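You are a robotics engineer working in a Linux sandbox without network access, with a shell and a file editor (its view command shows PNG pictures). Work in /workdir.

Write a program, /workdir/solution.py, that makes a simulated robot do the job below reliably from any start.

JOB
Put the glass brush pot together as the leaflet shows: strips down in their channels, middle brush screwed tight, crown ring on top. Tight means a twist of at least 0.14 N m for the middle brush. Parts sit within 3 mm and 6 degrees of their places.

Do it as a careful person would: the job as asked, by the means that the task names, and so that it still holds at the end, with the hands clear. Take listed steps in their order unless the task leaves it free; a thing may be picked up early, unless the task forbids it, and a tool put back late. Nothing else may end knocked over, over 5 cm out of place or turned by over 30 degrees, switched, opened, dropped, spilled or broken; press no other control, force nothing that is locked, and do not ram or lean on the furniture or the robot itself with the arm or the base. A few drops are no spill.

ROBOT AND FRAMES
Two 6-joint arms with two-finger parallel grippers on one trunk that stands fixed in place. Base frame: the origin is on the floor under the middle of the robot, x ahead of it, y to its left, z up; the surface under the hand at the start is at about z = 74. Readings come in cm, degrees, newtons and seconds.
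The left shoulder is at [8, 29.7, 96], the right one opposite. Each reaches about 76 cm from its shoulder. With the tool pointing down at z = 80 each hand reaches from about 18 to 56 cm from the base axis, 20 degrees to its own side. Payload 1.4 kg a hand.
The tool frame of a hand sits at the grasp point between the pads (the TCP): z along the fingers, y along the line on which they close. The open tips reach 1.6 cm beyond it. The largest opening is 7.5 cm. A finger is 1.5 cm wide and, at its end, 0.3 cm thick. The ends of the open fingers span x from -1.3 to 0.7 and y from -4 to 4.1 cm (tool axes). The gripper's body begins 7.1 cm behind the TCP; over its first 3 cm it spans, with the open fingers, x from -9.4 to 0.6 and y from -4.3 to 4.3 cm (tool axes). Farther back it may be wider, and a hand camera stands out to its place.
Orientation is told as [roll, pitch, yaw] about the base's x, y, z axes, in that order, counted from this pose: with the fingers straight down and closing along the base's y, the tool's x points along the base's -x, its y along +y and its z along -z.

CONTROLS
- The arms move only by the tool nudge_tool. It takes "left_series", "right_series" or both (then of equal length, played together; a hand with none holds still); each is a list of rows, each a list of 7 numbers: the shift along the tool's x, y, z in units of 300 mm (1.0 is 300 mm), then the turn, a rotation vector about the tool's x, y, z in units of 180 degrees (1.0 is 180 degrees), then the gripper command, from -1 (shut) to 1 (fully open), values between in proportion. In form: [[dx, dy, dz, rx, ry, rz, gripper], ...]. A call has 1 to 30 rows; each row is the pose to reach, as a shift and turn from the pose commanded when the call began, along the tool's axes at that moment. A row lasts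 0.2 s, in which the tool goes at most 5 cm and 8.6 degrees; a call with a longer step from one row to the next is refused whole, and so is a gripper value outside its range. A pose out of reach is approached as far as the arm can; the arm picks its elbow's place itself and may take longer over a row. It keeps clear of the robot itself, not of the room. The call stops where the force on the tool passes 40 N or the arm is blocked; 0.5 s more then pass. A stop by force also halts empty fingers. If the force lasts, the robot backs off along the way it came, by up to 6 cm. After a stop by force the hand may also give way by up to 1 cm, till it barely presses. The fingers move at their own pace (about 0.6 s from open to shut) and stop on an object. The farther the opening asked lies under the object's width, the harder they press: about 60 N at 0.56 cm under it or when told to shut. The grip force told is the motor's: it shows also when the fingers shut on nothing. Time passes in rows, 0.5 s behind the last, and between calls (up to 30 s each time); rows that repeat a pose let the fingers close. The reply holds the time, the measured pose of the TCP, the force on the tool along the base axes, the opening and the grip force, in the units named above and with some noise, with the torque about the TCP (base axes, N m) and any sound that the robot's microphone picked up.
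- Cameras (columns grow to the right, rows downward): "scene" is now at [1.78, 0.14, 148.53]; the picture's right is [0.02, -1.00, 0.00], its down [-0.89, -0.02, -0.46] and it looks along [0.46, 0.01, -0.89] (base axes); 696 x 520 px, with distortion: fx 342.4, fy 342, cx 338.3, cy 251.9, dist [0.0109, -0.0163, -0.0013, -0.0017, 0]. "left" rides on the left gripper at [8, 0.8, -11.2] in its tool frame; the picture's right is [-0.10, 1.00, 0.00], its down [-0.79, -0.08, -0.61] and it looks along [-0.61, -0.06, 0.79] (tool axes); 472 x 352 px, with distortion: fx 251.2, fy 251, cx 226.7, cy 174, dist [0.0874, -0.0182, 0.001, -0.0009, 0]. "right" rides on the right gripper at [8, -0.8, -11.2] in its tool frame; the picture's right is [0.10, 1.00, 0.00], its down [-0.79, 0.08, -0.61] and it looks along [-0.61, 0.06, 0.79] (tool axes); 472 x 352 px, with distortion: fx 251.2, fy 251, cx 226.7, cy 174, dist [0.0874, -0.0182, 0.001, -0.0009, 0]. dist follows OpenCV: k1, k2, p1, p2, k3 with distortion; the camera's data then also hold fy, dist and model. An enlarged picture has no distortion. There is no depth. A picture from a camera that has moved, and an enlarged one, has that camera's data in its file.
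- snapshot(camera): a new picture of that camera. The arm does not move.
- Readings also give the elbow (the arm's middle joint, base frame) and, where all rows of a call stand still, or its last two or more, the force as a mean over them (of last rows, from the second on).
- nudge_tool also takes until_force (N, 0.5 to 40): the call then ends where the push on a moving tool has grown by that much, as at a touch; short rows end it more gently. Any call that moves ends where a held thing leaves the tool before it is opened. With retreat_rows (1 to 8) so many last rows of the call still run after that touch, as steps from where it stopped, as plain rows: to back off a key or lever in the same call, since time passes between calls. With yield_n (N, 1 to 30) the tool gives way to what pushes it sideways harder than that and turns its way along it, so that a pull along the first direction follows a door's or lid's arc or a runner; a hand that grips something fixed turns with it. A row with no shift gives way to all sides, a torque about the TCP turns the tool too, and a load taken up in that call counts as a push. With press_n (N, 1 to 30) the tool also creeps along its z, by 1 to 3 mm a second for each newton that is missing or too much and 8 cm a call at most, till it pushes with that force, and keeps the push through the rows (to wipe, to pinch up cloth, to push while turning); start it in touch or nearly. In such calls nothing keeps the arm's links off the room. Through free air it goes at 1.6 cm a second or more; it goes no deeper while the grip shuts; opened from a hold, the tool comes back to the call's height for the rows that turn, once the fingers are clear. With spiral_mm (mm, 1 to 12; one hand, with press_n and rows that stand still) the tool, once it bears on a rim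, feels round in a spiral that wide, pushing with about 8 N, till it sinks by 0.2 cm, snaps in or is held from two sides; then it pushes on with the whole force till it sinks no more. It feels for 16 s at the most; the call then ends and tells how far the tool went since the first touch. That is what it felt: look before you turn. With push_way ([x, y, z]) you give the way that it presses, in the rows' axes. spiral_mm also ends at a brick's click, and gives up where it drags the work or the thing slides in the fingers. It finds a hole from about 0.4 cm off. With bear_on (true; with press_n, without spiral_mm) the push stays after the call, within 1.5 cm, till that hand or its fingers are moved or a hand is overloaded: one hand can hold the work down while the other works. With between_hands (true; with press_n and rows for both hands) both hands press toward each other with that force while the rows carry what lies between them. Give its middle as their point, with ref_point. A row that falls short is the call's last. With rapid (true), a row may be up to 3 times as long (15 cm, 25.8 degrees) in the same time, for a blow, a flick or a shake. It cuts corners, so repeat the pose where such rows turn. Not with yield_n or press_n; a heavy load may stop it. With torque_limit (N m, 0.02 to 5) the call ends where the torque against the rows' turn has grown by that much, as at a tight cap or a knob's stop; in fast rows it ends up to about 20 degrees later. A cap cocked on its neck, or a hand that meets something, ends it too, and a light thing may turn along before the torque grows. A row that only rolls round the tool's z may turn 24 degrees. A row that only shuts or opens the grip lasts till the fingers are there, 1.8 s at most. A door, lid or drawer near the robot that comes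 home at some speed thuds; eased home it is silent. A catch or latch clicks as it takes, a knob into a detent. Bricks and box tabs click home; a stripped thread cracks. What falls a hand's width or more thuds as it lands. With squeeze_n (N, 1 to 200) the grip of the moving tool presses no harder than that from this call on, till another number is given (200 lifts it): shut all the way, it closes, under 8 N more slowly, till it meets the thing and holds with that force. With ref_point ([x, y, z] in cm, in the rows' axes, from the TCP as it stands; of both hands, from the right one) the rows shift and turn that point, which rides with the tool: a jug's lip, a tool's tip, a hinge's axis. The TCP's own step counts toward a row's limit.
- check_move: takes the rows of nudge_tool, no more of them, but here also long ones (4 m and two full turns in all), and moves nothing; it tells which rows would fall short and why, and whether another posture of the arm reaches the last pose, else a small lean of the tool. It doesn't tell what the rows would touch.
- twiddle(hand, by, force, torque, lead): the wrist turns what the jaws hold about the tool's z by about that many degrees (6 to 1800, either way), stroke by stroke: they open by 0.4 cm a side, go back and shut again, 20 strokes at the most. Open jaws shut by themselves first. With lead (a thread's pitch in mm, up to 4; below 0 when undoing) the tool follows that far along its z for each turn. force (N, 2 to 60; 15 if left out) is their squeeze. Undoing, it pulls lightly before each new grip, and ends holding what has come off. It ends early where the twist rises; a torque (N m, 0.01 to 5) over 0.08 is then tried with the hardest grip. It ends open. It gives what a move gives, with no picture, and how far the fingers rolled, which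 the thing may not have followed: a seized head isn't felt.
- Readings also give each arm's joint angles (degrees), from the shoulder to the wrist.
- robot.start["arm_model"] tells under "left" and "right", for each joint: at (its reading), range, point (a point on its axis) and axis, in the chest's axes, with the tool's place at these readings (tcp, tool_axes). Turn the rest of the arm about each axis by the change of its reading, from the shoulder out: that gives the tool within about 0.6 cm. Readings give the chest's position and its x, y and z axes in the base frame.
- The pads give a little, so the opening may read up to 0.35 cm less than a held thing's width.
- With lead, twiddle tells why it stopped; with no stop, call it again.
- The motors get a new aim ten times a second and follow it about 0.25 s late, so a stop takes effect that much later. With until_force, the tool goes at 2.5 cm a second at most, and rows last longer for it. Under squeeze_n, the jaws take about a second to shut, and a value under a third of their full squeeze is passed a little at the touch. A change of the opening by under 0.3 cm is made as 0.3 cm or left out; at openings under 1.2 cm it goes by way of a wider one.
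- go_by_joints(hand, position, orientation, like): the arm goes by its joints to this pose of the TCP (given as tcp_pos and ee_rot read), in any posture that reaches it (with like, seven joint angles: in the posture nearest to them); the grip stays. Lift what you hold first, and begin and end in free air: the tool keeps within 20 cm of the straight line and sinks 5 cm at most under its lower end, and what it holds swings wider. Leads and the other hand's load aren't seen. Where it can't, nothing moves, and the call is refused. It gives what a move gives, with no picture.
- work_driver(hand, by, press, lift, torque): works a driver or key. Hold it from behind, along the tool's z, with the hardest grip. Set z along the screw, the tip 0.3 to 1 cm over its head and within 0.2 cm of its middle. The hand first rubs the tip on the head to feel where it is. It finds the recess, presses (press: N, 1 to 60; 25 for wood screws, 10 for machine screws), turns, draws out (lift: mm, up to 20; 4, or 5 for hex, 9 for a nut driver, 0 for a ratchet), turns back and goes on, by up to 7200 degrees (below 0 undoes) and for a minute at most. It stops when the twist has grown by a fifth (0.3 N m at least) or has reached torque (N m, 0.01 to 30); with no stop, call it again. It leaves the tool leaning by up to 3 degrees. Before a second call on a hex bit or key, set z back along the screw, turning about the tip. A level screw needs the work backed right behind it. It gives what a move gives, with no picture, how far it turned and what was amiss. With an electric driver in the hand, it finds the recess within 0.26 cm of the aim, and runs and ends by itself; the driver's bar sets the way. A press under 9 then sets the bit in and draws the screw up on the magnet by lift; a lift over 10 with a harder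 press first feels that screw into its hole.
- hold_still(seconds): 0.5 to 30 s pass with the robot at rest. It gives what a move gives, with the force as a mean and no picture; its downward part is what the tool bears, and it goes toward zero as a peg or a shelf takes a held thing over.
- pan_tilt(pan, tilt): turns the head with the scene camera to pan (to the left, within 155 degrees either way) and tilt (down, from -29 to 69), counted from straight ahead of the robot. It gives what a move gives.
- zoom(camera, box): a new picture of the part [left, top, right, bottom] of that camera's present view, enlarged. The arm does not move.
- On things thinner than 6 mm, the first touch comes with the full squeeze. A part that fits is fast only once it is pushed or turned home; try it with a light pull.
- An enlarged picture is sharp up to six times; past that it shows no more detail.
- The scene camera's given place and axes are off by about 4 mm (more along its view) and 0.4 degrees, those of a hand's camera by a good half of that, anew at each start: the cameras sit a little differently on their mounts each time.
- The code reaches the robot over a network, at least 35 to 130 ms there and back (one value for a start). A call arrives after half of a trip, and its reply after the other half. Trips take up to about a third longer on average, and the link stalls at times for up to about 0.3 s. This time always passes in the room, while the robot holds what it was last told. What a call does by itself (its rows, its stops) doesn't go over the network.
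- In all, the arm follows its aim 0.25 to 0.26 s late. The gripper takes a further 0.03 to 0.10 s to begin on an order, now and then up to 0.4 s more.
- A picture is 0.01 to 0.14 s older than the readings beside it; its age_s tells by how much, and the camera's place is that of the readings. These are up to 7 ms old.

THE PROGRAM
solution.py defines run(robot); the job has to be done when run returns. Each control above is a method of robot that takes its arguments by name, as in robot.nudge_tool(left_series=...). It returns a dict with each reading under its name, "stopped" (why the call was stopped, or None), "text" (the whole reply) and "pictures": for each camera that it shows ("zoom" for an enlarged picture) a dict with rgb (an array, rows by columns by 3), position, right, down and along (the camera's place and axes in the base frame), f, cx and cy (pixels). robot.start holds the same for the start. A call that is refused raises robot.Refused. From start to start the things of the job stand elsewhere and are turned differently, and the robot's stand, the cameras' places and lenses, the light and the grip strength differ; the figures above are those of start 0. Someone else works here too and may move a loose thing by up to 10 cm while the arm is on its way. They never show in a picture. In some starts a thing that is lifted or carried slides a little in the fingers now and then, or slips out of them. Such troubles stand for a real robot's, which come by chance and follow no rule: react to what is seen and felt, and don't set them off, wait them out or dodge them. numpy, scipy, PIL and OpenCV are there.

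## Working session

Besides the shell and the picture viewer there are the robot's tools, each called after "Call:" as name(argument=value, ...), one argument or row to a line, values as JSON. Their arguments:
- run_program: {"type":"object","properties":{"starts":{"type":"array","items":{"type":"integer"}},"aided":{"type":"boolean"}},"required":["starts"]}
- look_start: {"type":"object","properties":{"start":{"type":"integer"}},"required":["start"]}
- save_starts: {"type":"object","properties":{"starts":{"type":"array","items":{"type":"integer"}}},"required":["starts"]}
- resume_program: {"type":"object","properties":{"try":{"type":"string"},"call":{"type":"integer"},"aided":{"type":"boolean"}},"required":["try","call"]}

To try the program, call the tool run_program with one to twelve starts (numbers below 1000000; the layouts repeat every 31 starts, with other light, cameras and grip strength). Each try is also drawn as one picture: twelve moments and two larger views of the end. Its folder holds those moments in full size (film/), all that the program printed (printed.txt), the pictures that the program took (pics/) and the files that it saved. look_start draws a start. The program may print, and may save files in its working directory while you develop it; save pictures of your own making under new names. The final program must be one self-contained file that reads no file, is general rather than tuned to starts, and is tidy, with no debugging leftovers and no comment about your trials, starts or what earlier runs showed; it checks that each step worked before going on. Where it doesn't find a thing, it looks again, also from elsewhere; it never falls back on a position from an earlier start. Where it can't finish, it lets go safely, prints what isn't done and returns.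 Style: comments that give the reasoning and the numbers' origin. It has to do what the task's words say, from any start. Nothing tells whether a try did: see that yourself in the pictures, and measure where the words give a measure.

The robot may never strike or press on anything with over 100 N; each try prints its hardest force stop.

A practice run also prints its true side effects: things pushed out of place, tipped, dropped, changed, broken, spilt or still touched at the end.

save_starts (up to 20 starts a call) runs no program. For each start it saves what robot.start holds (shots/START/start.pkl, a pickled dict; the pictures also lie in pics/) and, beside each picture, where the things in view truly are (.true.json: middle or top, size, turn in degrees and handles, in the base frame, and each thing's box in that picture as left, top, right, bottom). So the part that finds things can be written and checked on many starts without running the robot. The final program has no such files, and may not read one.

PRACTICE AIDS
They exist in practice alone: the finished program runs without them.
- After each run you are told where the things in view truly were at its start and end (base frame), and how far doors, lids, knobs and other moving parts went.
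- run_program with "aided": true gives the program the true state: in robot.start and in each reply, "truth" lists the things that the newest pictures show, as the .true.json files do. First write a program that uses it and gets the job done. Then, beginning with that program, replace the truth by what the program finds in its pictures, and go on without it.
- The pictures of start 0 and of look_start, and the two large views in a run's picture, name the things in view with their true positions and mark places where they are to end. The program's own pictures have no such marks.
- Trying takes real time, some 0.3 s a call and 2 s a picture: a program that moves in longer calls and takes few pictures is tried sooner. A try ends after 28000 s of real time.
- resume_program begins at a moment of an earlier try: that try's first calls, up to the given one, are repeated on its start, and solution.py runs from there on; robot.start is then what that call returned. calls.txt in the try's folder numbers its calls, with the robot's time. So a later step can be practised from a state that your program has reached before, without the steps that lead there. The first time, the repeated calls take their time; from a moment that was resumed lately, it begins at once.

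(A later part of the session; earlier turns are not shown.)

```bash
cd /workdir && cat src/c_vision.py
```

```text
# ---------------------------------------------------------------- pictures and model fitting

def camera_pose(data):
    axes = Rotation.from_matrix(np.array([data["right"], data["down"], data["along"]]).T).as_matrix()
    return frame(axes, data["position"])


def white_balance(rgb):
    """Factors that take out a camera's colour cast: most of the room is grey."""
    pixels = np.reshape(rgb, (-1, 3)).astype(float)
    grey = pixels.mean(1, keepdims=True)
    plain = (np.ptp(pixels, axis=1) < 0.25 * grey[:, 0]) & (grey[:, 0] > 50) & (grey[:, 0] < 235)
    return np.median(grey[plain] / pixels[plain], 0) if plain.sum() > 100 else np.ones(3)


class Picture:
    """An enlarged (hence undistorted) picture, with the camera's best known pose."""

    def __init__(self, data, pose, balance, blockers):
        self.rgb = cv2.GaussianBlur(np.float32(data["rgb"] * balance), (0, 0), 0.7)
        self.focal, self.centre = data["f"], np.array([data["cx"], data["cy"]])
        self.size = np.array(self.rgb.shape[1::-1])
        self.pose = pose
        self.blockers = blockers  # balls of the robot that may stand in the view
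        self.joints = self.play = None
        self.maps = {}

    @property
    def eye(self):
        return self.pose[:3, 3]

    def project(self, points):
        local = (points - self.eye) @ self.pose[:3, :3]
        return local[..., :2] / np.maximum(local[..., 2:], 1e-3) * self.focal + self.centre

    def rays(self, pixels):
        flat = (np.asarray(pixels, float) - self.centre) / self.focal
        return np.concatenate([flat, np.ones_like(flat[..., :1])], -1) @ self.pose[:3, :3].T

    def at_height(self, pixels, z):
        rays = self.rays(pixels)
        return self.eye + rays * (z - self.eye[2]) / np.minimum(rays[..., 2:], -1e-3)

    def scale(self, point):
        """Pixels per cm at that point."""
        return self.focal / max((point - self.eye) @ self.pose[:3, 2], 3.0)

    def shows(self, points):
        pixels = self.project(points)
        inside = ((pixels > 3) & (pixels < self.size - 4)).all(-1)
        return inside & ~blocked(self.eye, points, self.blockers)

    def hidden(self):
        """The pixels that the robot covers."""
        mask = np.zeros(self.rgb.shape[:2], np.uint8)
        for ball in self.blockers:
            if (ball[:3] - self.eye) @ self.pose[:3, 2] > ball[3] + 1.5:
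                centre = np.clip(self.project(ball[:3]), -1e4, 1e4).astype(int)
                cv2.circle(mask, tuple(centre.tolist()), int(ball[3] * self.scale(ball[:3])), 1, -1)
        return mask > 0

    def map(self, colour):
        if colour not in self.maps:
            self.maps[colour] = colour(self.rgb).astype(np.float32)
        return self.maps[colour]


def blocked(eye, points, balls):
    """Which points do the balls hide from the eye?"""
    reach = length(points - eye)[:, None]
    middles = balls[:, :3] - eye
    along = (points - eye) / reach @ middles.T
    aside = (middles ** 2).sum(1) - along ** 2
    return ((aside < balls[:, 3] ** 2) & (along > balls[:, 3] + 1.5) & (along < reach)).any(1)


def sample(image, pixels):
    pixels = pixels.astype(np.float32)
    return cv2.remap(image, pixels[..., 0], pixels[..., 1], cv2.INTER_LINEAR, borderMode=cv2.BORDER_REPLICATE)


def ramp(values, low, high):
    return np.clip((values - low) / (high - low), 0, 1)


# Colour maps, 0 to 1. They are ratios, so shade and exposure matter little; the lower ends lie
# above what the brown trays and the grey table reach under a colour cast.

def redness(rgb):
    red, green = rgb[..., 0], np.maximum(rgb[..., 1], rgb[..., 2])
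    glossy = ramp(red - green, 42, 75) * (rgb[..., 1] < 1.25 * rgb[..., 2])
    return np.maximum(ramp((red - green) / (red + green + 20), 0.17, 0.40), glossy)


def tealness(rgb):
    green = np.minimum(rgb[..., 1], rgb[..., 2] * 1.15)
    return ramp((green - rgb[..., 0]) / (green + rgb[..., 0] + 20), 0.08, 0.2) * (rgb[..., 2] < 1.35 * rgb[..., 1])


def brownness(rgb):
    red, green, blue = np.moveaxis(rgb, -1, 0)
    return ramp((red - blue) / (red + blue + 10), 0.10, 0.17) * (1 - redness(rgb)) * (red > 1.15 * green)


def yellowness(rgb):
    yellow = np.minimum(rgb[..., 0], rgb[..., 1] * 1.25)
    return ramp((yellow - rgb[..., 2]) / (yellow + rgb[..., 2] + 30), 0.2, 0.36)


def blueness(rgb):
    return ramp((rgb[..., 2] - rgb[..., 0]) / (rgb[..., 2] + rgb[..., 0] + 20), 0.12, 0.25) * (
        rgb[..., 2] > 1.2 * rgb[..., 1])


def blackness(rgb):
    return ramp(rgb.max(-1), 75, 35)


def brightness(rgb):
    return rgb.min(-1) / 255


def whiteness(rgb):
    return ramp(rgb.min(-1), 140, 190)


def bristliness(rgb):
    """White bristles on a light table differ from it only by their fine light and dark lines."""
    grey = rgb.mean(-1)
    plain = ramp(np.ptp(rgb, axis=-1) / (grey + 20), 0.3, 0.2)
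    lines = abs(grey - cv2.GaussianBlur(grey, (0, 0), 1.6)) / (grey + 30) * cv2.erode(plain, np.ones((5, 5)))
    lines = cv2.GaussianBlur(lines, (0, 0), 2.5)
    grain = np.percentile(lines[plain > 0.9], 25) if (plain > 0.9).any() else 0
    return ramp(lines - 1.5 * grain, 0.002, 0.013) * plain


def lit_teal(rgb):
    """The pot's top faces catch more light than its walls."""
    return tealness(rgb) * rgb[..., 1] / 200


class Solid:
    """A convex body that knows its outline as seen from any side."""

    def __init__(self, corners, spacing=0.25):
        self.corners = np.array(corners, float)
        planes = ConvexHull(self.corners).equations
        self.planes = planes[np.unique(planes.round(4) + 0.0, axis=0, return_index=True)[1]]
        touches = abs(self.corners @ self.planes[:, :3].T + self.planes[:, 3]) < 1e-3
        marks = []
        for i, j in zip(*np.triu_indices(len(self.corners), 1)):
            faces = np.flatnonzero(touches[i] & touches[j])
            if len(faces) == 2:
                edge = self.corners[j] - self.corners[i]
                count = max(1, round(length(edge) / spacing))
                marks += [(self.corners[i] + edge * (k + 0.5) / count, unit(edge), faces) for k in range(count)]
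        self.points, self.tangents, self.faces = map(np.array, zip(*marks))

    def outline(self, eye):
        """Points on the outline, and there the direction out of the body, square to the sight line."""
        facing = self.planes[:, :3] @ eye + self.planes[:, 3] > 0
        on = facing[self.faces[:, 0]] != facing[self.faces[:, 1]]
        points = self.points[on]
        outward = unit(np.cross(self.tangents[on], points - eye))
        outward *= np.sign((outward * (points - self.corners.mean(0))).sum(1))[:, None]
        return points, outward

    def entry(self, eye, points):
        """Where sight lines enter the body (0 at the eye, 1 at the point); infinite if they miss it."""
        rate = (points - eye) @ self.planes[:, :3].T
        when = -(self.planes[:, :3] @ eye + self.planes[:, 3]) / np.where(abs(rate) < 1e-9, 1e-9, rate)
        enter, leave = np.where(rate < 0, when, -np.inf).max(1), np.where(rate >= 0, when, np.inf).min(1)
        return np.where(enter < leave, enter, np.inf)


def joint_outline(eye, solids, screens=()):
    """The outline of several solids of one colour, less what other solids screen."""
    found = []
    for solid in solids:
        points, outward = solid.outline(eye)
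        keep = np.ones(len(points), bool)
        for other in solids:
            if other is not solid:
                keep &= np.isinf(other.entry(eye, points + 0.1 * outward))
        for screen in screens:
            keep &= screen.entry(eye, points - 0.08 * outward) > 1
        found.append((points[keep], outward[keep]))
    return [np.vstack(column) for column in zip(*found)]


def find_edges(picture, colour, pixels, normals, reach):
    """Along each normal, where the colour map drops within reach (px), and whether it does at all."""
    step = max(reach / 12, 0.5)
    offsets = np.arange(-int(reach / step) - 3, int(reach / step) + 4) * step
    spots = pixels[:, None] + offsets[:, None] * normals[:, None]
    profile = sample(picture.map(colour), spots)
    drop = profile[:, :-4] - profile[:, 4:]
    offsets, rows = offsets[2:-2], np.arange(len(pixels))
    window = np.exp(-0.5 * (offsets / reach) ** 2)
    best = (drop * window).argmax(1)
    found = drop[rows, best] > 0.1
    if step < 1:
        # The maps aren't linear in a blurred edge's mix, so the raw colours give the exact place.
        rgb = sample(picture.rgb, spots)
        drop = length(rgb[:, 1:-3] - rgb[:, 3:-1])
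        best = np.where(abs(offsets - offsets[best][:, None]) <= 1.5, drop, -1).argmax(1)
    best = np.clip(best, 1, len(offsets) - 2)
    before, peak, after = (drop[rows, best + k] for k in (-1, 0, 1))
    between = np.clip(0.5 * (before - after) / np.minimum(before - 2 * peak + after, -1e-6), -0.5, 0.5)
    return offsets[best] + between * step, found


class Fit:
    """A model's pose and its covariance; per picture, where it is seen and how many edge points bear it out."""

    def __init__(self, pose, covariance, seen, tried, met):
        self.pose, self.covariance, self.seen, self.counts = pose, covariance, seen, met
        self.count, self.share = met.sum(), met.sum() / max(tried.sum(), 1)


def match_edges(model, picture, pose, reach):
    """For each colour of the model's outline: its points, the nearest edges, their normals, and how they count."""
    for colour, points, outward in model.outline(placed(inverse(pose), [picture.eye])[0]):
        shown = picture.shows(placed(pose, points))
        if not shown.any():
            continue
        points, outward, world = points[shown], outward[shown] @ pose[:3, :3].T, placed(pose, points[shown])
        pixels = picture.project(world)
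        # The outward direction is square to the edge in space, but not quite so in the picture.
        tangent = np.cross(outward, unit(world - picture.eye))
        normals = unit((picture.project(world + 0.01 * tangent) - pixels)[:, ::-1] * [1, -1])
        normals *= np.sign((normals * (picture.project(world + 0.01 * outward) - pixels)).sum(1))[:, None]
        span = max(reach * picture.scale(world.mean(0)), 2.5)
        offsets, found = find_edges(picture, colour, pixels, normals, span)
        yield points, pixels + normals * offsets[:, None], normals, found, span


def fit(model, pictures, expected, covariance, reach, start=None, slack=0.01):
    """Pull a model onto the edges in the pictures, looking within reach (cm) at first and then ever closer.

    Each camera after the first may stand about slack (cm) off its given place.
    """
    pose = expected if start is None else start
    offsets = np.zeros((len(pictures), 3))
    prior = block_diag(np.linalg.inv(covariance), 1e4 * np.eye(3), np.eye(offsets.size - 3) / slack ** 2)
    for reach in [reach * 0.65 ** k for k in range(12) if reach * 0.65 ** k > 0.1] + [0.1, 0.08]:
        matches = [(index, *match) for index, picture in enumerate(pictures)
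                   for match in match_edges(model, picture, shift(*offsets[index]) @ pose, reach)]
        for _ in range(2):
            information, slope = prior.copy(), prior @ np.r_[to_twist(inverse(expected) @ pose), offsets.ravel()]
            tried, met = np.zeros((2, len(pictures)))
            for index, points, targets, normals, found, span in matches:
                picture, seen = pictures[index], shift(*offsets[index]) @ pose
                local = placed(inverse(picture.pose) @ seen, points)
                miss = ((picture.project(placed(seen, points)) - targets) * normals).sum(1)
                pull = np.c_[normals, -(normals * local[:, :2]).sum(1) / local[:, 2]]
                pull = pull * picture.focal / local[:, 2:] @ picture.pose[:3, :3].T
                jacobian = np.c_[pull @ pose[:3, :3], np.cross(points, pull @ pose[:3, :3]),
                                 np.kron(np.eye(len(pictures))[index], pull)]
                # Cauchy weights; neighbours on one edge err alike, so six count as one.
                weight = found / (miss ** 2 + (span / 5) ** 2) / 6
                information += jacobian.T @ (jacobian * weight[:, None])
                slope += jacobian.T @ (weight * miss)
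                tried[index] += len(points)
                met[index] += (found & (abs(miss) < 0.45 * span)).sum()
            step = -np.linalg.solve(information, slope)
            pose, offsets = pose @ from_twist(step[:6]), offsets + step[6:].reshape(-1, 3)
    return Fit(pose, np.linalg.inv(information)[:6, :6], shift(*offsets.T) @ pose, tried, met)


def search(model, pictures, expected, covariance, reach, tries, good):
    """Fit from the expected pose, then from others within its spread, until a share of good is borne out."""
    draws = np.random.default_rng(0).multivariate_normal(np.zeros(6), covariance, tries)
    draws[0] = 0
    best = None
    for draw in draws:
        found = fit(model, pictures, expected, covariance, reach, expected @ from_twist(draw))
        if best is None or found.share * found.count > best.share * best.count:
            best = found
        if best.share >= good and best.count >= 40:
            break
    return best


class Skin:
    """A part's surface in one colour; the screen is a box of the part that may hide some of it."""

    def __init__(self, colour, blocks, spacing, worth=1.0, screen=None):
        self.colour, self.worth, self.screen = colour, worth, screen
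        self.points, self.areas = (np.vstack(column).astype(np.float32)
                                   for column in zip(*(block.patches(spacing) for block in blocks)))
        self.area = length(self.areas).sum()


class Evidence:
    """What some pictures say for and against a part's being somewhere.

    unknown holds, per picture, the pixels that other things cover and that say nothing.
    """

    def __init__(self, part, pictures, unknown):
        self.part, self.pictures, self.unknown = part, pictures, unknown
        self.random = np.random.default_rng(0)
        self.gains = {}

    def gain(self, index, skin, blur):
        """Per pixel, what it is worth if the skin lies there. Blurred, it draws a search from farther off."""
        if (index, skin, blur) not in self.gains:
            picture = self.pictures[index]
            gain = np.where(self.unknown[index], -0.15, 2 * picture.map(skin.colour) - 1).astype(np.float32)
            gain[[0, -1]] = gain[:, [0, -1]] = -0.15
            if blur:
                middle = picture.at_height(picture.size / 2, TABLE)
                gain = cv2.GaussianBlur(gain, (0, 0), max(blur * picture.scale(middle), 1)) + 0.3
            self.gains[index, skin, blur] = gain
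        return self.gains[index, skin, blur]

    def likeness_in(self, index, poses, blur=0):
        """For each pose, the square cm that have the colour they should have, less those that haven't."""
        picture, total = self.pictures[index], 0
        eyes = placed(inverse(poses), [picture.eye]).astype(np.float32)
        for skin in self.part.skins:
            sights = eyes - skin.points
            area = np.maximum(np.einsum("...i,...i", sights, skin.areas), 0) / length(eyes)
            if skin.screen is not None:
                area *= ~skin.screen.hides(skin.points, sights)
            local = placed((inverse(picture.pose) @ poses).astype(np.float32), skin.points)
            pixels = local[..., :2] / np.maximum(local[..., 2:], 1) * picture.focal + picture.centre
            total = total + skin.worth * (area * sample(self.gain(index, skin, blur), pixels)).sum(-1)
        return total

    def likeness(self, poses, blur=0):
        return np.mean([self.likeness_in(index, poses, blur) for index in range(len(self.pictures))], 0)

    def climb(self, poses, climbers, vary):
        """The better ones of many poses climb by ever smaller random steps; gives them with the best first."""
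        poses = poses[np.argsort(-self.likeness(poses, 0.2))[:climbers]]
        for step in range(16):
            trials = np.concatenate([poses[:, None], vary(np.repeat(poses[:, None], 13, 1), 0.88 ** step)], 1)
            scores = self.likeness(trials.reshape(-1, 4, 4), 0.2 if step < 7 else 0).reshape(len(poses), -1)
            order = np.argsort(-scores.max(1))
            poses = trials[order, scores.argmax(1)[order]]
        return poses

    def hunt(self, where, floor, seeds=3000, climbers=50):
        """Likely poses of a part that rests on a floor: seeds are thrown on its colour, and climb."""
        part, picture, skin, random = self.part, self.pictures[0], self.part.skins[0], self.random
        rows, columns = np.nonzero((picture.map(skin.colour) > 0.5) & where & ~self.unknown[0])
        if len(rows) < 10:
            return []
        poses = spin(Z, random.uniform(*part.headings, seeds)) @ random.choice(part.rests, seeds)
        poses[:, 2, 3] = floor - placed(poses, part.corners)[..., 2].min(-1)
        anchors = placed(poses, random.choice(skin.points, seeds)[:, None])[:, 0]
        poses[:, :3, 3] += picture.at_height(random.choice(np.c_[columns, rows], seeds), anchors[:, 2:]) - anchors

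        def vary(poses, size):
            shape = poses.shape[:2] + (6,)
            twists = random.normal(size=shape) * (random.random(shape) < 0.5) * part.strides * size
            poses = poses @ shift(*part.middle) @ from_twist(twists) @ shift(*-part.middle)
            # One picture can't tell the depth, so the part is slid along the sight line till it
            # rests on the floor. Two can, and it need only stay above the floor.
            height = placed(poses, part.corners)[..., 2].min(-1) - floor
            drop = height if len(self.pictures) == 1 else np.minimum(height + 0.3, 0)
            sights = placed(poses, [part.middle])[..., 0, :] - picture.eye
            poses[..., :3, 3] -= sights * (drop / sights[..., 2])[..., None]
            return poses

        return list(self.climb(poses, climbers, vary))

    def around(self, expected, covariance):
        """Likely poses of a part whose pose is known within a spread."""
        def vary(poses, size):
            return poses @ from_twist(0.3 * size * self.random.multivariate_normal(np.zeros(6), covariance, poses.shape[:-2]))

        return list(self.climb(vary(np.tile(expected, (600, 1, 1)), 4), 12, vary))

    def judge(self, poses, covariance, slack, expected=None):
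        """Fit the outline from the best few poses that differ, and take what edges and colours bear out best."""
        part, starts = self.part, []
        for pose in poses:
            if len(starts) < 5 and all(part.apart(pose, start) > 1.0 for start in starts):
                starts.append(pose)
        if expected is None:
            starts += [start @ twin for start in starts[:2] for twin in part.twins]
        fits = [fit(part, self.pictures, start if expected is None else expected, covariance, 0.5, start, slack)
                for start in starts]
        for found in fits:
            found.likeness = np.mean([self.likeness_in(index, seen[None]) for index, seen in enumerate(found.seen)])
            found.merit = found.likeness + 0.2 * found.share * found.count / len(self.pictures)
        return max(fits, key=lambda found: found.merit)


def shadow(picture, bodies, margin=0):
    """The pixels that convex bodies, each given by its corners, cover."""
    mask = np.zeros(picture.rgb.shape[:2], np.uint8)
    for corners in bodies:
        if ((corners - picture.eye) @ picture.pose[:3, 2]).min() > 3:
            pixels = np.clip(picture.project(corners), -1e4, 1e4)
            cv2.fillConvexPoly(mask, cv2.convexHull(pixels.round().astype(np.int32)), 1)
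    return cv2.dilate(mask, np.ones((2 * margin + 1,) * 2)) > 0
```

```bash
cd /workdir && cat src/d_parts.py
```

```text
# ---------------------------------------------------------------- the things, measured on enlarged pictures

ALL_ROUND = spin(Z, np.arange(0, 360, 10))


def flat_outline(eye, points, normals):
    """Outline of a level face, from its edge points and the directions out of the face."""
    outward = unit(np.cross(np.cross(normals, UP), points - eye))
    return points, outward * np.sign((outward * normals).sum(1))[:, None]


def circle(radius, z, angles):
    """Edge points of a level circle; a radius below zero makes it a hole's edge."""
    around = spin(Z, angles)[:, :3, 0]
    return around * abs(radius) + z * UP, around * np.sign(radius)


class Pot:
    """Origin in the middle of the rim, x toward one of the six channels."""
    RIM = 87.05
    SLOT = 6.75    # radius of a channel's slot, which is 0.5 deep and 2.5 wide
    FLOOR = -11.4
    POST = 3.25    # top of the post
    blocks = [tube(6.2, 7.8, -12.8, 0), tube(-8.8, 8.8, -12.8, FLOOR), tube(-0.6, 0.6, FLOOR, POST)]

    def __init__(self):
        edges = [circle(7.8, 0, np.arange(0, 60, 3.0)), circle(-7.4, 0, np.linspace(15, 45, 10))]
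        # Half a channel's top face, as (from, to, outward, points): the slot's back and side,
        # the lip's two faces and end, and the channel's outer side.
        for start, end, normal, count in [
                ((7.0, 0.15), (7.0, 1.05), (-1, 0), 4), ((6.68, 1.25), (6.9, 1.25), (0, -1), 2),
                ((6.2, 0.98), (6.2, 1.42), (-1, 0), 3), ((6.5, 0.95), (6.5, 1.12), (1, 0), 2),
                ((6.37, 0.8), (6.37, 0.8), (0, -1), 1), ((6.35, 1.56), (7.05, 1.56), (0, 1), 4)]:
            points = np.c_[np.linspace(start, end, count), np.zeros(count)]
            normals = np.tile((*normal, 0), (count, 1))
            edges += [(points * (1, side, 1), normals * (1, side, 1)) for side in (1, -1)]
        six = spin(Z, np.arange(0, 360, 60))
        self.edges = [placed(six, np.vstack(column)).reshape(-1, 3) for column in zip(*edges)]
        self.rim = circle(7.8, 0, np.arange(0, 360, 30))[0]
        self.corners = tube(0, 7.8, self.FLOOR, 0).corners()

    def outline(self, eye):
        return [(lit_teal, *flat_outline(eye, *self.edges))]


class Grips:
    """Ways to hold a part: the tool's poses in the part's frame, the widths held, and what speaks against each.

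    A pinch is (frame, width, cost): the fingers close along the frame's y, and lean about it.
    """

    def __init__(self, part, pinches, leans):
        # The fingertips, whose middle is at x = -0.1, pass the pinched spot by 0.7 or, where that is too deep, 0.35.
        poses, widths, costs = map(np.array, zip(*[
            (spot @ spin(Y, lean) @ TOOL_DOWN @ spin(Z, flip) @ shift(0.1, 0, past - FINGERTIP), width, cost + more)
            for spot, width, cost in pinches for lean in leans for flip in (0, 180) for past, more in ((0.7, 0), (0.35, 1))]))
        free = room(part.blocks, placed_balls(poses, hand_balls(widths + 0.3)), floor=-np.inf) > 0
        self.poses, self.widths, self.costs = poses[free], widths[free], costs[free]
        # Which two grips two hands can have at once, roughly: every fifth ball stands for the hand.
        hands = placed_balls(self.poses, hand_balls(self.widths + 2.4)[:, ::5]).astype(np.float32)
        self.partners = np.array([ball_gap(hand, hands) > 2.2 for hand in hands])


class Part:
    """A thing that is searched for and may be gripped.

    blocks are its shape as an obstacle, balls its shape as a load, skins its colours, rests the
    attitudes that it may be found in, and strides how far a search steps (cm, rad; its own axes).
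    seats are its places in the pot's frame; it meets the pot at entry cm above them, and may be
    let go from drop cm above them. A likeness under faint (square cm) is no sign of it, a clear
    view bears out the share clear of its outline, and watched_from is the range of elevations
    from which it is best seen going in.
    """
    floor = TABLE + 0.2  # between the bare table and a tray's floor
    headings = (0, 360)
    lead = (0, 0, 0)         # the spot that meets the pot first
    twins = ()               # other poses, in its own frame, in which it looks much the same
    turns = np.eye(4)[None]  # turns about its z that make no difference

    def __init__(self):
        self.corners = np.vstack([block.corners() for block in self.blocks])
        self.corners = self.corners[ConvexHull(self.corners).vertices]
        self.middle = (self.corners.min(0) + self.corners.max(0)) / 2

    def apart(self, pose, other):
        """By how many cm two poses of the part differ, at the corner where it is most."""
        corners = self.corners * ((0, 0, 1) if len(self.turns) > 1 else 1)
        return length(placed(pose, corners) - placed(other, corners)).max()


class Strip(Part):
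    """Origin at the blade's tip, z toward the head, x along the bristles."""
    name = "strip"
    BLADE = Block((-0.2, -1.2, 0), (0.2, 1.2, 11.4))
    HEAD = Block((-0.52, -1.17, 11.38), (0.74, 1.17, 13.0))
    BRISTLES = Block((0.25, -0.95, 1.7), (2.9, 0.95, 10.1))
    blocks = [BLADE, HEAD, BRISTLES]
    balls = np.vstack([beads((0, y, 0.5), (0, y, 10.5), 0.5, 9) for y in (-0.7, 0.7)] + [
        beads((0.15, -0.5, 12.2), (0.15, 0.5, 12.2), 0.85, 2), beads((1.8, 0, 2.7), (1.8, 0, 9.1), 1.2, 5)])
    # On either edge, on its bristles or its back, propped up half way between, or upright.
    rests = np.concatenate([spin(Y, 90) @ spin(Z, [0, 0, 0, 90, 90, 90, 270, 270, 270, 180, 45, 135, 225, 315]),
                            spin(Y, 20) @ spin(Z, [0, 90, 180, 270])])
    strides = np.array([0.3, 0.3, 1.2, 0.07, 0.07, 0.3])
    twins = [shift(z=13.0) @ spin(X, 180), spin(Z, 90), spin(Z, -90)]
    seats = spin(Z, np.arange(0, 360, 60)) @ shift(Pot.SLOT, 0, Pot.FLOOR) @ spin(Z, 180)
    entry, drop = -Pot.FLOOR, 6.0
    faint, clear, watched_from = 3.0, 0.9, (25, 50)

    def __init__(self):
        super().__init__()
        tip = Block((-0.09, -0.85, 0), (0.09, 0.85, 0.01)).corners()[::2]
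        self.solids = [Solid(np.vstack([tip, Block((-0.2, -1.2, 0.8), (0.2, 1.2, 11.4)).corners()])),
                       Solid(self.HEAD.corners())]
        self.tufts = Solid(np.vstack([Block((0.21, -0.75, 1.7), (0.3, 0.75, 10.1)).corners()[[0, 1, 4, 5]],
                                      Block((2.8, -1.15, 1.5), (2.9, 1.15, 10.2)).corners()]))
        self.skins = [Skin(redness, [self.BLADE, self.HEAD], 0.95, screen=self.BRISTLES),
                      Skin(bristliness, [self.BRISTLES], 1.4, worth=0.5, screen=self.BLADE)]
        # By the head, either way; else by the blade's edges, or by its back and the bristles' ends.
        pinches = [(shift(0.11, 0, 12.25) @ spin(Z, 90), 1.3, 0.0), (shift(0.11, 0, 12.25), 2.4, 0.0)]
        for z in (9.0, 6.0, 3.0):
            pinches += [(shift(z=z), 2.4, 1.0), (shift(1.35, 0, z) @ spin(Z, 90), 3.1, 2.0)]
        self.grips = Grips(self, pinches, np.arange(-180, 180, 15))

    def outline(self, eye):
        return [(redness, *joint_outline(eye, self.solids, [self.tufts]))]


class Brush(Part):
    """Origin at the mouth of its bore, z toward the knob."""
    name, turns = "middle brush", ALL_ROUND
    KNOB, STEM, BRISTLES = tube(-1.52, 1.52, 12.4, 15.4), tube(-1.12, 1.12, 0, 12.4), tube(-2.45, 2.45, 1.2, 11.2)
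    blocks = [KNOB, STEM, BRISTLES]
    balls = np.vstack([beads((0, 0, 2.6), (0, 0, 9.7), 2.6, 4), [(0, 0, 1.0, 1.1), (0, 0, 13.9, 1.7)]])
    rests = spin(Y, [90, 90, 0])
    strides = np.array([0.5, 0.5, 0.7, 0.12, 0.12, 0.0])
    seats = ALL_ROUND @ shift(z=Pot.FLOOR + 1.0)
    entry, drop = Pot.POST - Pot.FLOOR - 1.0, 0.0
    faint, clear, watched_from = 12.0, 0.35, (5, 20)

    def __init__(self):
        super().__init__()
        self.knob, self.stem, self.bristles = (Solid(block.corners()) for block in self.blocks)
        self.skins = [Skin(yellowness, [self.KNOB], 1.0, worth=3.0), Skin(blackness, [self.BRISTLES], 1.6)]
        self.grips = Grips(self, [(shift(z=14.0), 3.0, 0.0)], np.arange(0, 120, 15))

    def outline(self, eye):
        return [(yellowness, *joint_outline(eye, [self.knob], [self.bristles, self.stem])),
                (blackness, *joint_outline(eye, [self.stem, self.bristles], [self.knob]))]


class Ring(Part):
    """Origin in the middle of its top face."""
    name, turns = "crown ring", ALL_ROUND
    blocks = [tube(5.4, 8.3, -3.1, 0)]
    balls = np.c_[circle(6.85, -1.55, np.arange(0, 360, 15))[0], np.full(24, 1.6)]
    rests = np.eye(4)[None]
    floor = TABLE + 0.4
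    strides = np.array([1.5, 1.5, 0.0, 0.0, 0.0, 0.0])
    seats = ALL_ROUND @ shift(z=2.2)
    entry, drop = 2.6, 0.0
    faint, clear, watched_from = 25.0, 0.55, (25, 50)

    def __init__(self):
        super().__init__()
        # Both edges of the top face are chamfered by 0.3.
        self.edges = [np.vstack(column) for column in
                      zip(*(circle(radius, -0.3, np.arange(0, 360, 3.0)) for radius in (8.3, -5.4)))]
        self.skins = [Skin(whiteness, [tube(5.6, 8.1, -0.01, 0)], 1.2),
                      Skin(whiteness, [tube(3.5, 5.0, -0.31, -0.3), tube(8.7, 9.5, -0.31, -0.3)], 1.5, worth=-0.7)]
        self.grips = Grips(self, [(shift(6.85, 0, -0.9) @ spin(Z, 90), 2.9, 0.0)], np.arange(-50, 51, 10))

    def outline(self, eye):
        return [(brightness, *flat_outline(eye, *self.edges))]


class Tray(Part):
    """Origin on the table under its middle; y is its longer way, on which the fittings stand."""
    rests = np.eye(4)[None]
    strides = np.array([2.0, 2.0, 0.0, 0.0, 0.0, 0.15])

    def __init__(self, fittings):
        floor = Block((-12, -14, 0), (12, 14, 0.4))
        rims = [Block((-12, y - 0.3, 0), (12, y + 0.3, 0.9)) for y in (-13.7, 13.7)]
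        rims += [Block((x - 0.3, -14, 0), (x + 0.3, 14, 0.9)) for x in (-11.7, 11.7)]
        self.blocks = [floor] + rims + fittings
        self.fittings = fittings
        super().__init__()
        self.rim = Solid(Block((-12, -14, 0.2), (12, 14, 0.7)).corners(), 0.6)
        self.skins = [Skin(brownness, [Block((-12, -14, 0.5), (12, 14, 0.51))], 2.0),
                      Skin(bristliness, fittings, 1.2, worth=3.0)]

    def outline(self, eye):
        return [(brownness, *self.rim.outline(eye))]


class Leaflet(Part):
    """A white board that leans back; origin in the middle of its foot, y away from the reader."""
    LEAN = spin(X, -27.5)
    blocks = [Block((-21, 0, 0), (21, 0.5, 29.7)).at(LEAN)]
    rests = np.eye(4)[None]
    headings = (-130, -50)
    strides = np.array([3.0, 3.0, 0.0, 0.0, 0.0, 0.1])

    def __init__(self):
        super().__init__()
        beside = [Block((-21, 0, -3), (21, 0.01, -0.5)), Block((-24, 0, 0), (-21.5, 0.01, 15)),
                  Block((21.5, 0, 0), (24, 0.01, 15))]
        self.skins = [Skin(whiteness, self.blocks, 2.0),
                      Skin(whiteness, [block.at(self.LEAN) for block in beside], 2.0, worth=-1.0)]


POT, STRIP, BRUSH, RING, LEAFLET = Pot(), Strip(), Brush(), Ring(), Leaflet()
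STRIP_TRAY = Tray([Block((x - 1.6, y - 0.6, 0.4), (x + 1.6, y + 0.6, 4.4)) for x in (-6.9, 0, 6.9) for y in (-3.7, 7.8)])
RING_TRAY = Tray([Block((-6.5, -9.9, 0.4), (-5.5, -8.9, 5.4))])
```

```bash
cd /workdir && cat src/e_rig.py
```

```text
# ---------------------------------------------------------------- what stands where

PLATE = Block((-20, -41, 60), (16.5, 41, 89.3))  # the robot's own, on which its arms stand
MAST = tube(-5, 5, 89, 160)


class Thing:
    """A part at a place."""

    def __init__(self, part, pose, doubt=0.0):
        self.part, self.pose = part, pose
        self.doubt = doubt   # 0 to 1: how poorly the pictures bore the pose out

    @property
    def blocks(self):
        return [block.at(self.pose) for block in self.part.blocks]

    @property
    def corners(self):
        return placed(self.pose, self.part.corners)


class Bench:
    """All that is known of the table."""

    def __init__(self):
        self.pot = None
        self.furniture = []  # trays and leaflet
        self.cloth = []      # blocks
        self.loose = []
        self.seated = []

    def blocks(self, without=None, loose=True):
        things = ([self.pot] if self.pot else []) + self.furniture + self.seated + self.loose * loose
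        return [PLATE, MAST] + self.cloth + [b for thing in things if thing is not without for b in thing.blocks]

    def covered(self, picture, without=None):
        """The pixels in which nothing new is to be looked for."""
        bodies = [PLATE.corners(), self.pot.corners]
        for thing in self.furniture:
            bodies += [block.at(thing.pose).corners() for block in getattr(thing.part, "fittings", thing.part.blocks)]
        for thing in self.loose + self.seated:
            if thing is not without:
                bodies += [block.corners() for block in thing.blocks]
        return shadow(picture, bodies, 1) | picture.hidden()


# ---------------------------------------------------------------- moving and looking

class Rig:
    """The robot: its cameras, and the moves of its arms."""

    def __init__(self, robot, bench):
        self.robot, self.bench = robot, bench
        self.left, self.right = self.arms = Arm("left", robot.start), Arm("right", robot.start)
        self.lenses = robot.start["pictures"]
        self.balances = {name: white_balance(lens["rgb"]) for name, lens in self.lenses.items()}
        self.head = camera_pose(self.lenses["scene"])
        self.random = np.random.default_rng(0)

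    def other(self, arm):
        return self.right if arm is self.left else self.left

    def bodies(self, arms):
        return np.vstack([arm.balls(arm.joints, load=arm.load) for arm in arms])

    def picture(self, arm, points, margin):
        """An enlarged picture of the points, by the arm's camera or (arm is None) the head's."""
        name, pose = (arm.name, arm.camera(arm.joints, arm.play)) if arm else ("scene", self.head)
        lens = self.lenses[name]
        size = np.array(np.shape(lens["rgb"])[1::-1])
        local = placed(inverse(pose), points)
        depth = np.maximum(local[:, 2:], 3)
        flat = np.clip(np.vstack([local[:, :2] - margin, local[:, :2] + margin]) / np.vstack([depth, depth]), -1.1, 1.1)
        square = (flat ** 2).sum(1, keepdims=True)
        pixels = flat * (1 + lens["dist"][0] * square + lens["dist"][1] * square ** 2) * lens["f"]
        pixels = np.clip(pixels + (lens["cx"], lens["cy"]), 0, size)
        half = size * np.clip((np.ptp(pixels, axis=0) / size).max(), 1 / 6, 1) / 2
        middle = np.clip((pixels.min(0) + pixels.max(0)) / 2, half, size - half)
        box = [int(value) for value in np.r_[middle - half, middle + half]]
        data = self.robot.zoom(camera=name, box=box)["pictures"]["zoom"]
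        picture = Picture(data, pose, self.balances[name], np.vstack([a.balls(a.joints) for a in self.arms]))
        if arm:
            picture.joints, picture.play = arm.joints, arm.play
        return picture

    def take(self, reply):
        for arm in self.arms:
            arm.read(reply)
        return reply

    def send(self, arm, path, **options):
        """Follow a path of joint angles in one call, and tell why it stopped early, if it did."""
        twists = to_twist(inverse(arm.as_read(arm.aim)) @ arm.as_read(np.asarray(path)))
        grip = 2 * arm.opening / OPEN - 1
        rows = [[*(twist[:3] / 30), *(twist[3:] / np.pi), grip] for twist in twists]
        reply = self.take(self.robot.nudge_tool(**{arm.name + "_series": np.round(rows, 6).tolist()}, **options))
        # After a stop the robot takes back its command to about where the hand is.
        arm.aim = arm.joints.copy() if reply["stopped"] else np.array(path[-1])
        return reply["stopped"]

    def glide(self, arm, way, pace, **options):
        """Go along a way (joints for shares from 0 to 1), at most pace cm and twice as many degrees a row."""
        poses = arm.as_read(way(np.linspace(0, 1, 21)))
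        cm, degrees = distance(poses[:-1], poses[1:])
        if np.isnan(cm).any():
            raise Setback("the way is out of reach")
        if pace > 4:
            options["rapid"] = True
        # The first and the last two rows are shorter, so that the soft arm doesn't swing.
        steps = np.r_[1 / 3, 2 / 3, np.ones(max(int(20 * max(cm.max(), degrees.max() / 2) / pace) - 1, 0)), 2 / 3, 1 / 3]
        path = way(np.cumsum(steps) / steps.sum())
        # A call takes 30 rows, and a rotation vector tells no more than half a turn.
        for piece in np.array_split(path, max(len(path) // 30, int(degrees.sum() / 170)) + 1):
            stopped = self.send(arm, piece, **options)
            if stopped:
                return stopped
        return None

    def line(self, arm, tool, pace=2.0, **options):
        """Straight to a true pose of the tool, keeping up the lead that the command has over the joints."""
        start, lead = arm.links(arm.joints)[3], arm.aim - arm.joints
        return self.glide(arm, lambda shares: arm.solve(between(start, tool, shares)) + lead, pace, **options)

    def reach(self, arm, tool, tolerance=0.1, pace=2.0):
        """Go straight there, and then lead the soft joints on till the readings have arrived."""
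        stopped = self.line(arm, tool, pace)
        for _ in range(5):
            cm, degrees = distance(arm.tool, tool)
            if stopped or cm > 1.5:
                raise Setback(f"the {arm.name} arm is held back ({stopped})")
            if max(cm, degrees / 5) < tolerance:
                break
            stopped = self.send(arm, [arm.aim + arm.solve(tool, arm.play) - arm.joints] * 2)

    def grip(self, arm, opening, **options):
        arm.opening = float(np.clip(opening, 0, OPEN))
        self.send(arm, [arm.aim], **options)

    def clearance(self, arm, joints, blocks):
        """For each posture, the least gap to the blocks, to the arm's own links and to the other arm."""
        balls = arm.balls(joints, max(arm.gap, arm.opening), arm.load)
        gaps = np.minimum(room(blocks, balls), own_gap(balls))
        return np.minimum(gaps, ball_gap(balls, self.bodies([self.other(arm)])))

    def travel(self, arm, goal, margin=2.5, blocks=None):
        """Go to a posture round all obstacles, in legs that are straight in the joints."""
        blocks = self.bench.blocks() if blocks is None else blocks
        for stop in self.route(arm, goal, margin, blocks):
            start = arm.aim.copy()
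            stopped = self.glide(arm, lambda shares: start + np.outer(shares, stop - start), 4 if arm.part else 8)
            if stopped:
                raise Setback(f"the {arm.name} arm was stopped on its way ({stopped})")

    def route(self, arm, goal, margin, blocks):
        """The shortest way over a net of postures, whose legs are tested only when they are needed."""
        ends = np.array([arm.joints, goal])
        if abs(ends[0] - ends[1]).max() < 0.5:
            return []

        def gaps(joints):
            return self.clearance(arm, joints, blocks)

        # An end may lie nearer to things than the margin; the gap asked for then grows from there.
        end_gaps, end_tools = gaps(ends) - 0.15, arm.as_read(ends)

        def is_clear(joints):
            cm, degrees = distance(end_tools[:, None], arm.as_read(joints))
            return gaps(joints) >= np.minimum((end_gaps[:, None] + 0.12 * cm + 0.02 * degrees).min(0), margin)

        def leg_is_clear(a, b):
            return is_clear(np.linspace(a, b, int(abs(a - b) @ REACH_PER_DEGREE / 2.5) + 3)).all()

        if leg_is_clear(*ends):
            return [goal]
        for count in (40, 150):
            steps = self.random.normal(0, 4, (count, 1, 3)) + self.random.uniform(0, 16, (count, 1, 1)) * UP
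            near = joints_for(inverse(arm.foot) @ shift(*np.moveaxis(steps, -1, 0)) @ end_tools).reshape(-1, 6)
            mixed = ends[0] + self.random.random((2 * count, 6)) * (ends[1] - ends[0])
            nodes = np.vstack([near, mixed + self.random.normal((0, -15, -10, 0, 0, 0), 22, mixed.shape)])
            nodes = nodes[joint_room(nodes) > 3]
            nodes = np.vstack([ends, nodes[is_clear(nodes)]])
            costs = length((nodes[:, None] - nodes) * REACH_PER_DEGREE) + 6
            costs[0, 1] = costs[1, 0] = np.inf
            passed = set()
            for _ in range(2 * count):
                before, way = dijkstra(costs, indices=1, return_predecessors=True)[1], [0]
                while way[-1] not in (1, -9999):
                    way.append(before[way[-1]])
                if way[-1] != 1:
                    break
                for a, b in zip(way, way[1:]):
                    if (a, b) not in passed and not leg_is_clear(nodes[a], nodes[b]):
                        costs[a, b] = costs[b, a] = np.inf
                        break
                    passed.add((a, b))
                else:
                    return nodes[way[1:]]
        raise Setback(f"no free way for the {arm.name} arm")

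    def park(self, margin=2.5, blocks=None):
        # The hand that is farther out on its own side goes first, and leaves room for the other.
        for arm in sorted(self.arms, key=lambda arm: -arm.side * arm.tool[Y, 3]):
            self.travel(arm, arm.parked, margin, blocks)

    def viewpoints(self, arm, points, cm, elevation):
        """Random postures from which the arm's camera sees most of the points past its own fingers.

        Gives the postures, the camera's places and the share of the points seen.
        """
        def draw(low, high):
            return self.random.uniform(low, high, 5000)

        cameras = (shift(*points.mean(0)) @ spin(Z, draw(0, 360)) @ spin(Y, 90 + draw(*elevation)) @ shift(z=-draw(*cm))
                   @ spin(Z, draw(0, 360)) @ spin(X, draw(-22, 0)) @ spin(Y, draw(-20, 20)))
        joints = arm.solve(cameras @ inverse(arm.mount))
        reached = joint_room(joints) > 5
        joints, cameras = joints[reached], cameras[reached]
        local = placed(inverse(cameras), points)
        # The picture reaches 41 degrees to the sides and 33 up and down.
        seen = (abs(local[..., :2]) < local[..., 2:] * (0.82, 0.62)).all(-1)
        fingers = placed_balls(inverse(arm.mount), hand_balls(arm.gap))
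        seen &= ~blocked(np.zeros(3), local.reshape(-1, 3), fingers).reshape(seen.shape)
        shares = seen.mean(1)
        good = shares > 0.75 * shares.max(initial=1e-3)
        return joints[good], cameras[good, :3, 3], shares[good]

    def go_to_best(self, arm, postures, scores, margin, blocks, in_view=None):
        """Go to the best posture that is in the clear and leaves the head its view of some points."""
        postures = postures[np.argsort(-scores)[:250]]
        postures = postures[self.clearance(arm, postures, blocks) > margin]
        if in_view is not None:
            hiding = [blocked(self.head[:3, 3], in_view, balls + [0, 0, 0, 0.5]).any() for balls in arm.balls(postures)]
            postures = postures[np.argsort(hiding, kind="stable")]
        for posture in postures[:3]:
            try:
                self.route(arm, posture, margin, blocks)
            except Setback:
                continue
            return self.travel(arm, posture, margin, blocks)
        raise Setback(f"the {arm.name} camera finds no place to look from")
```

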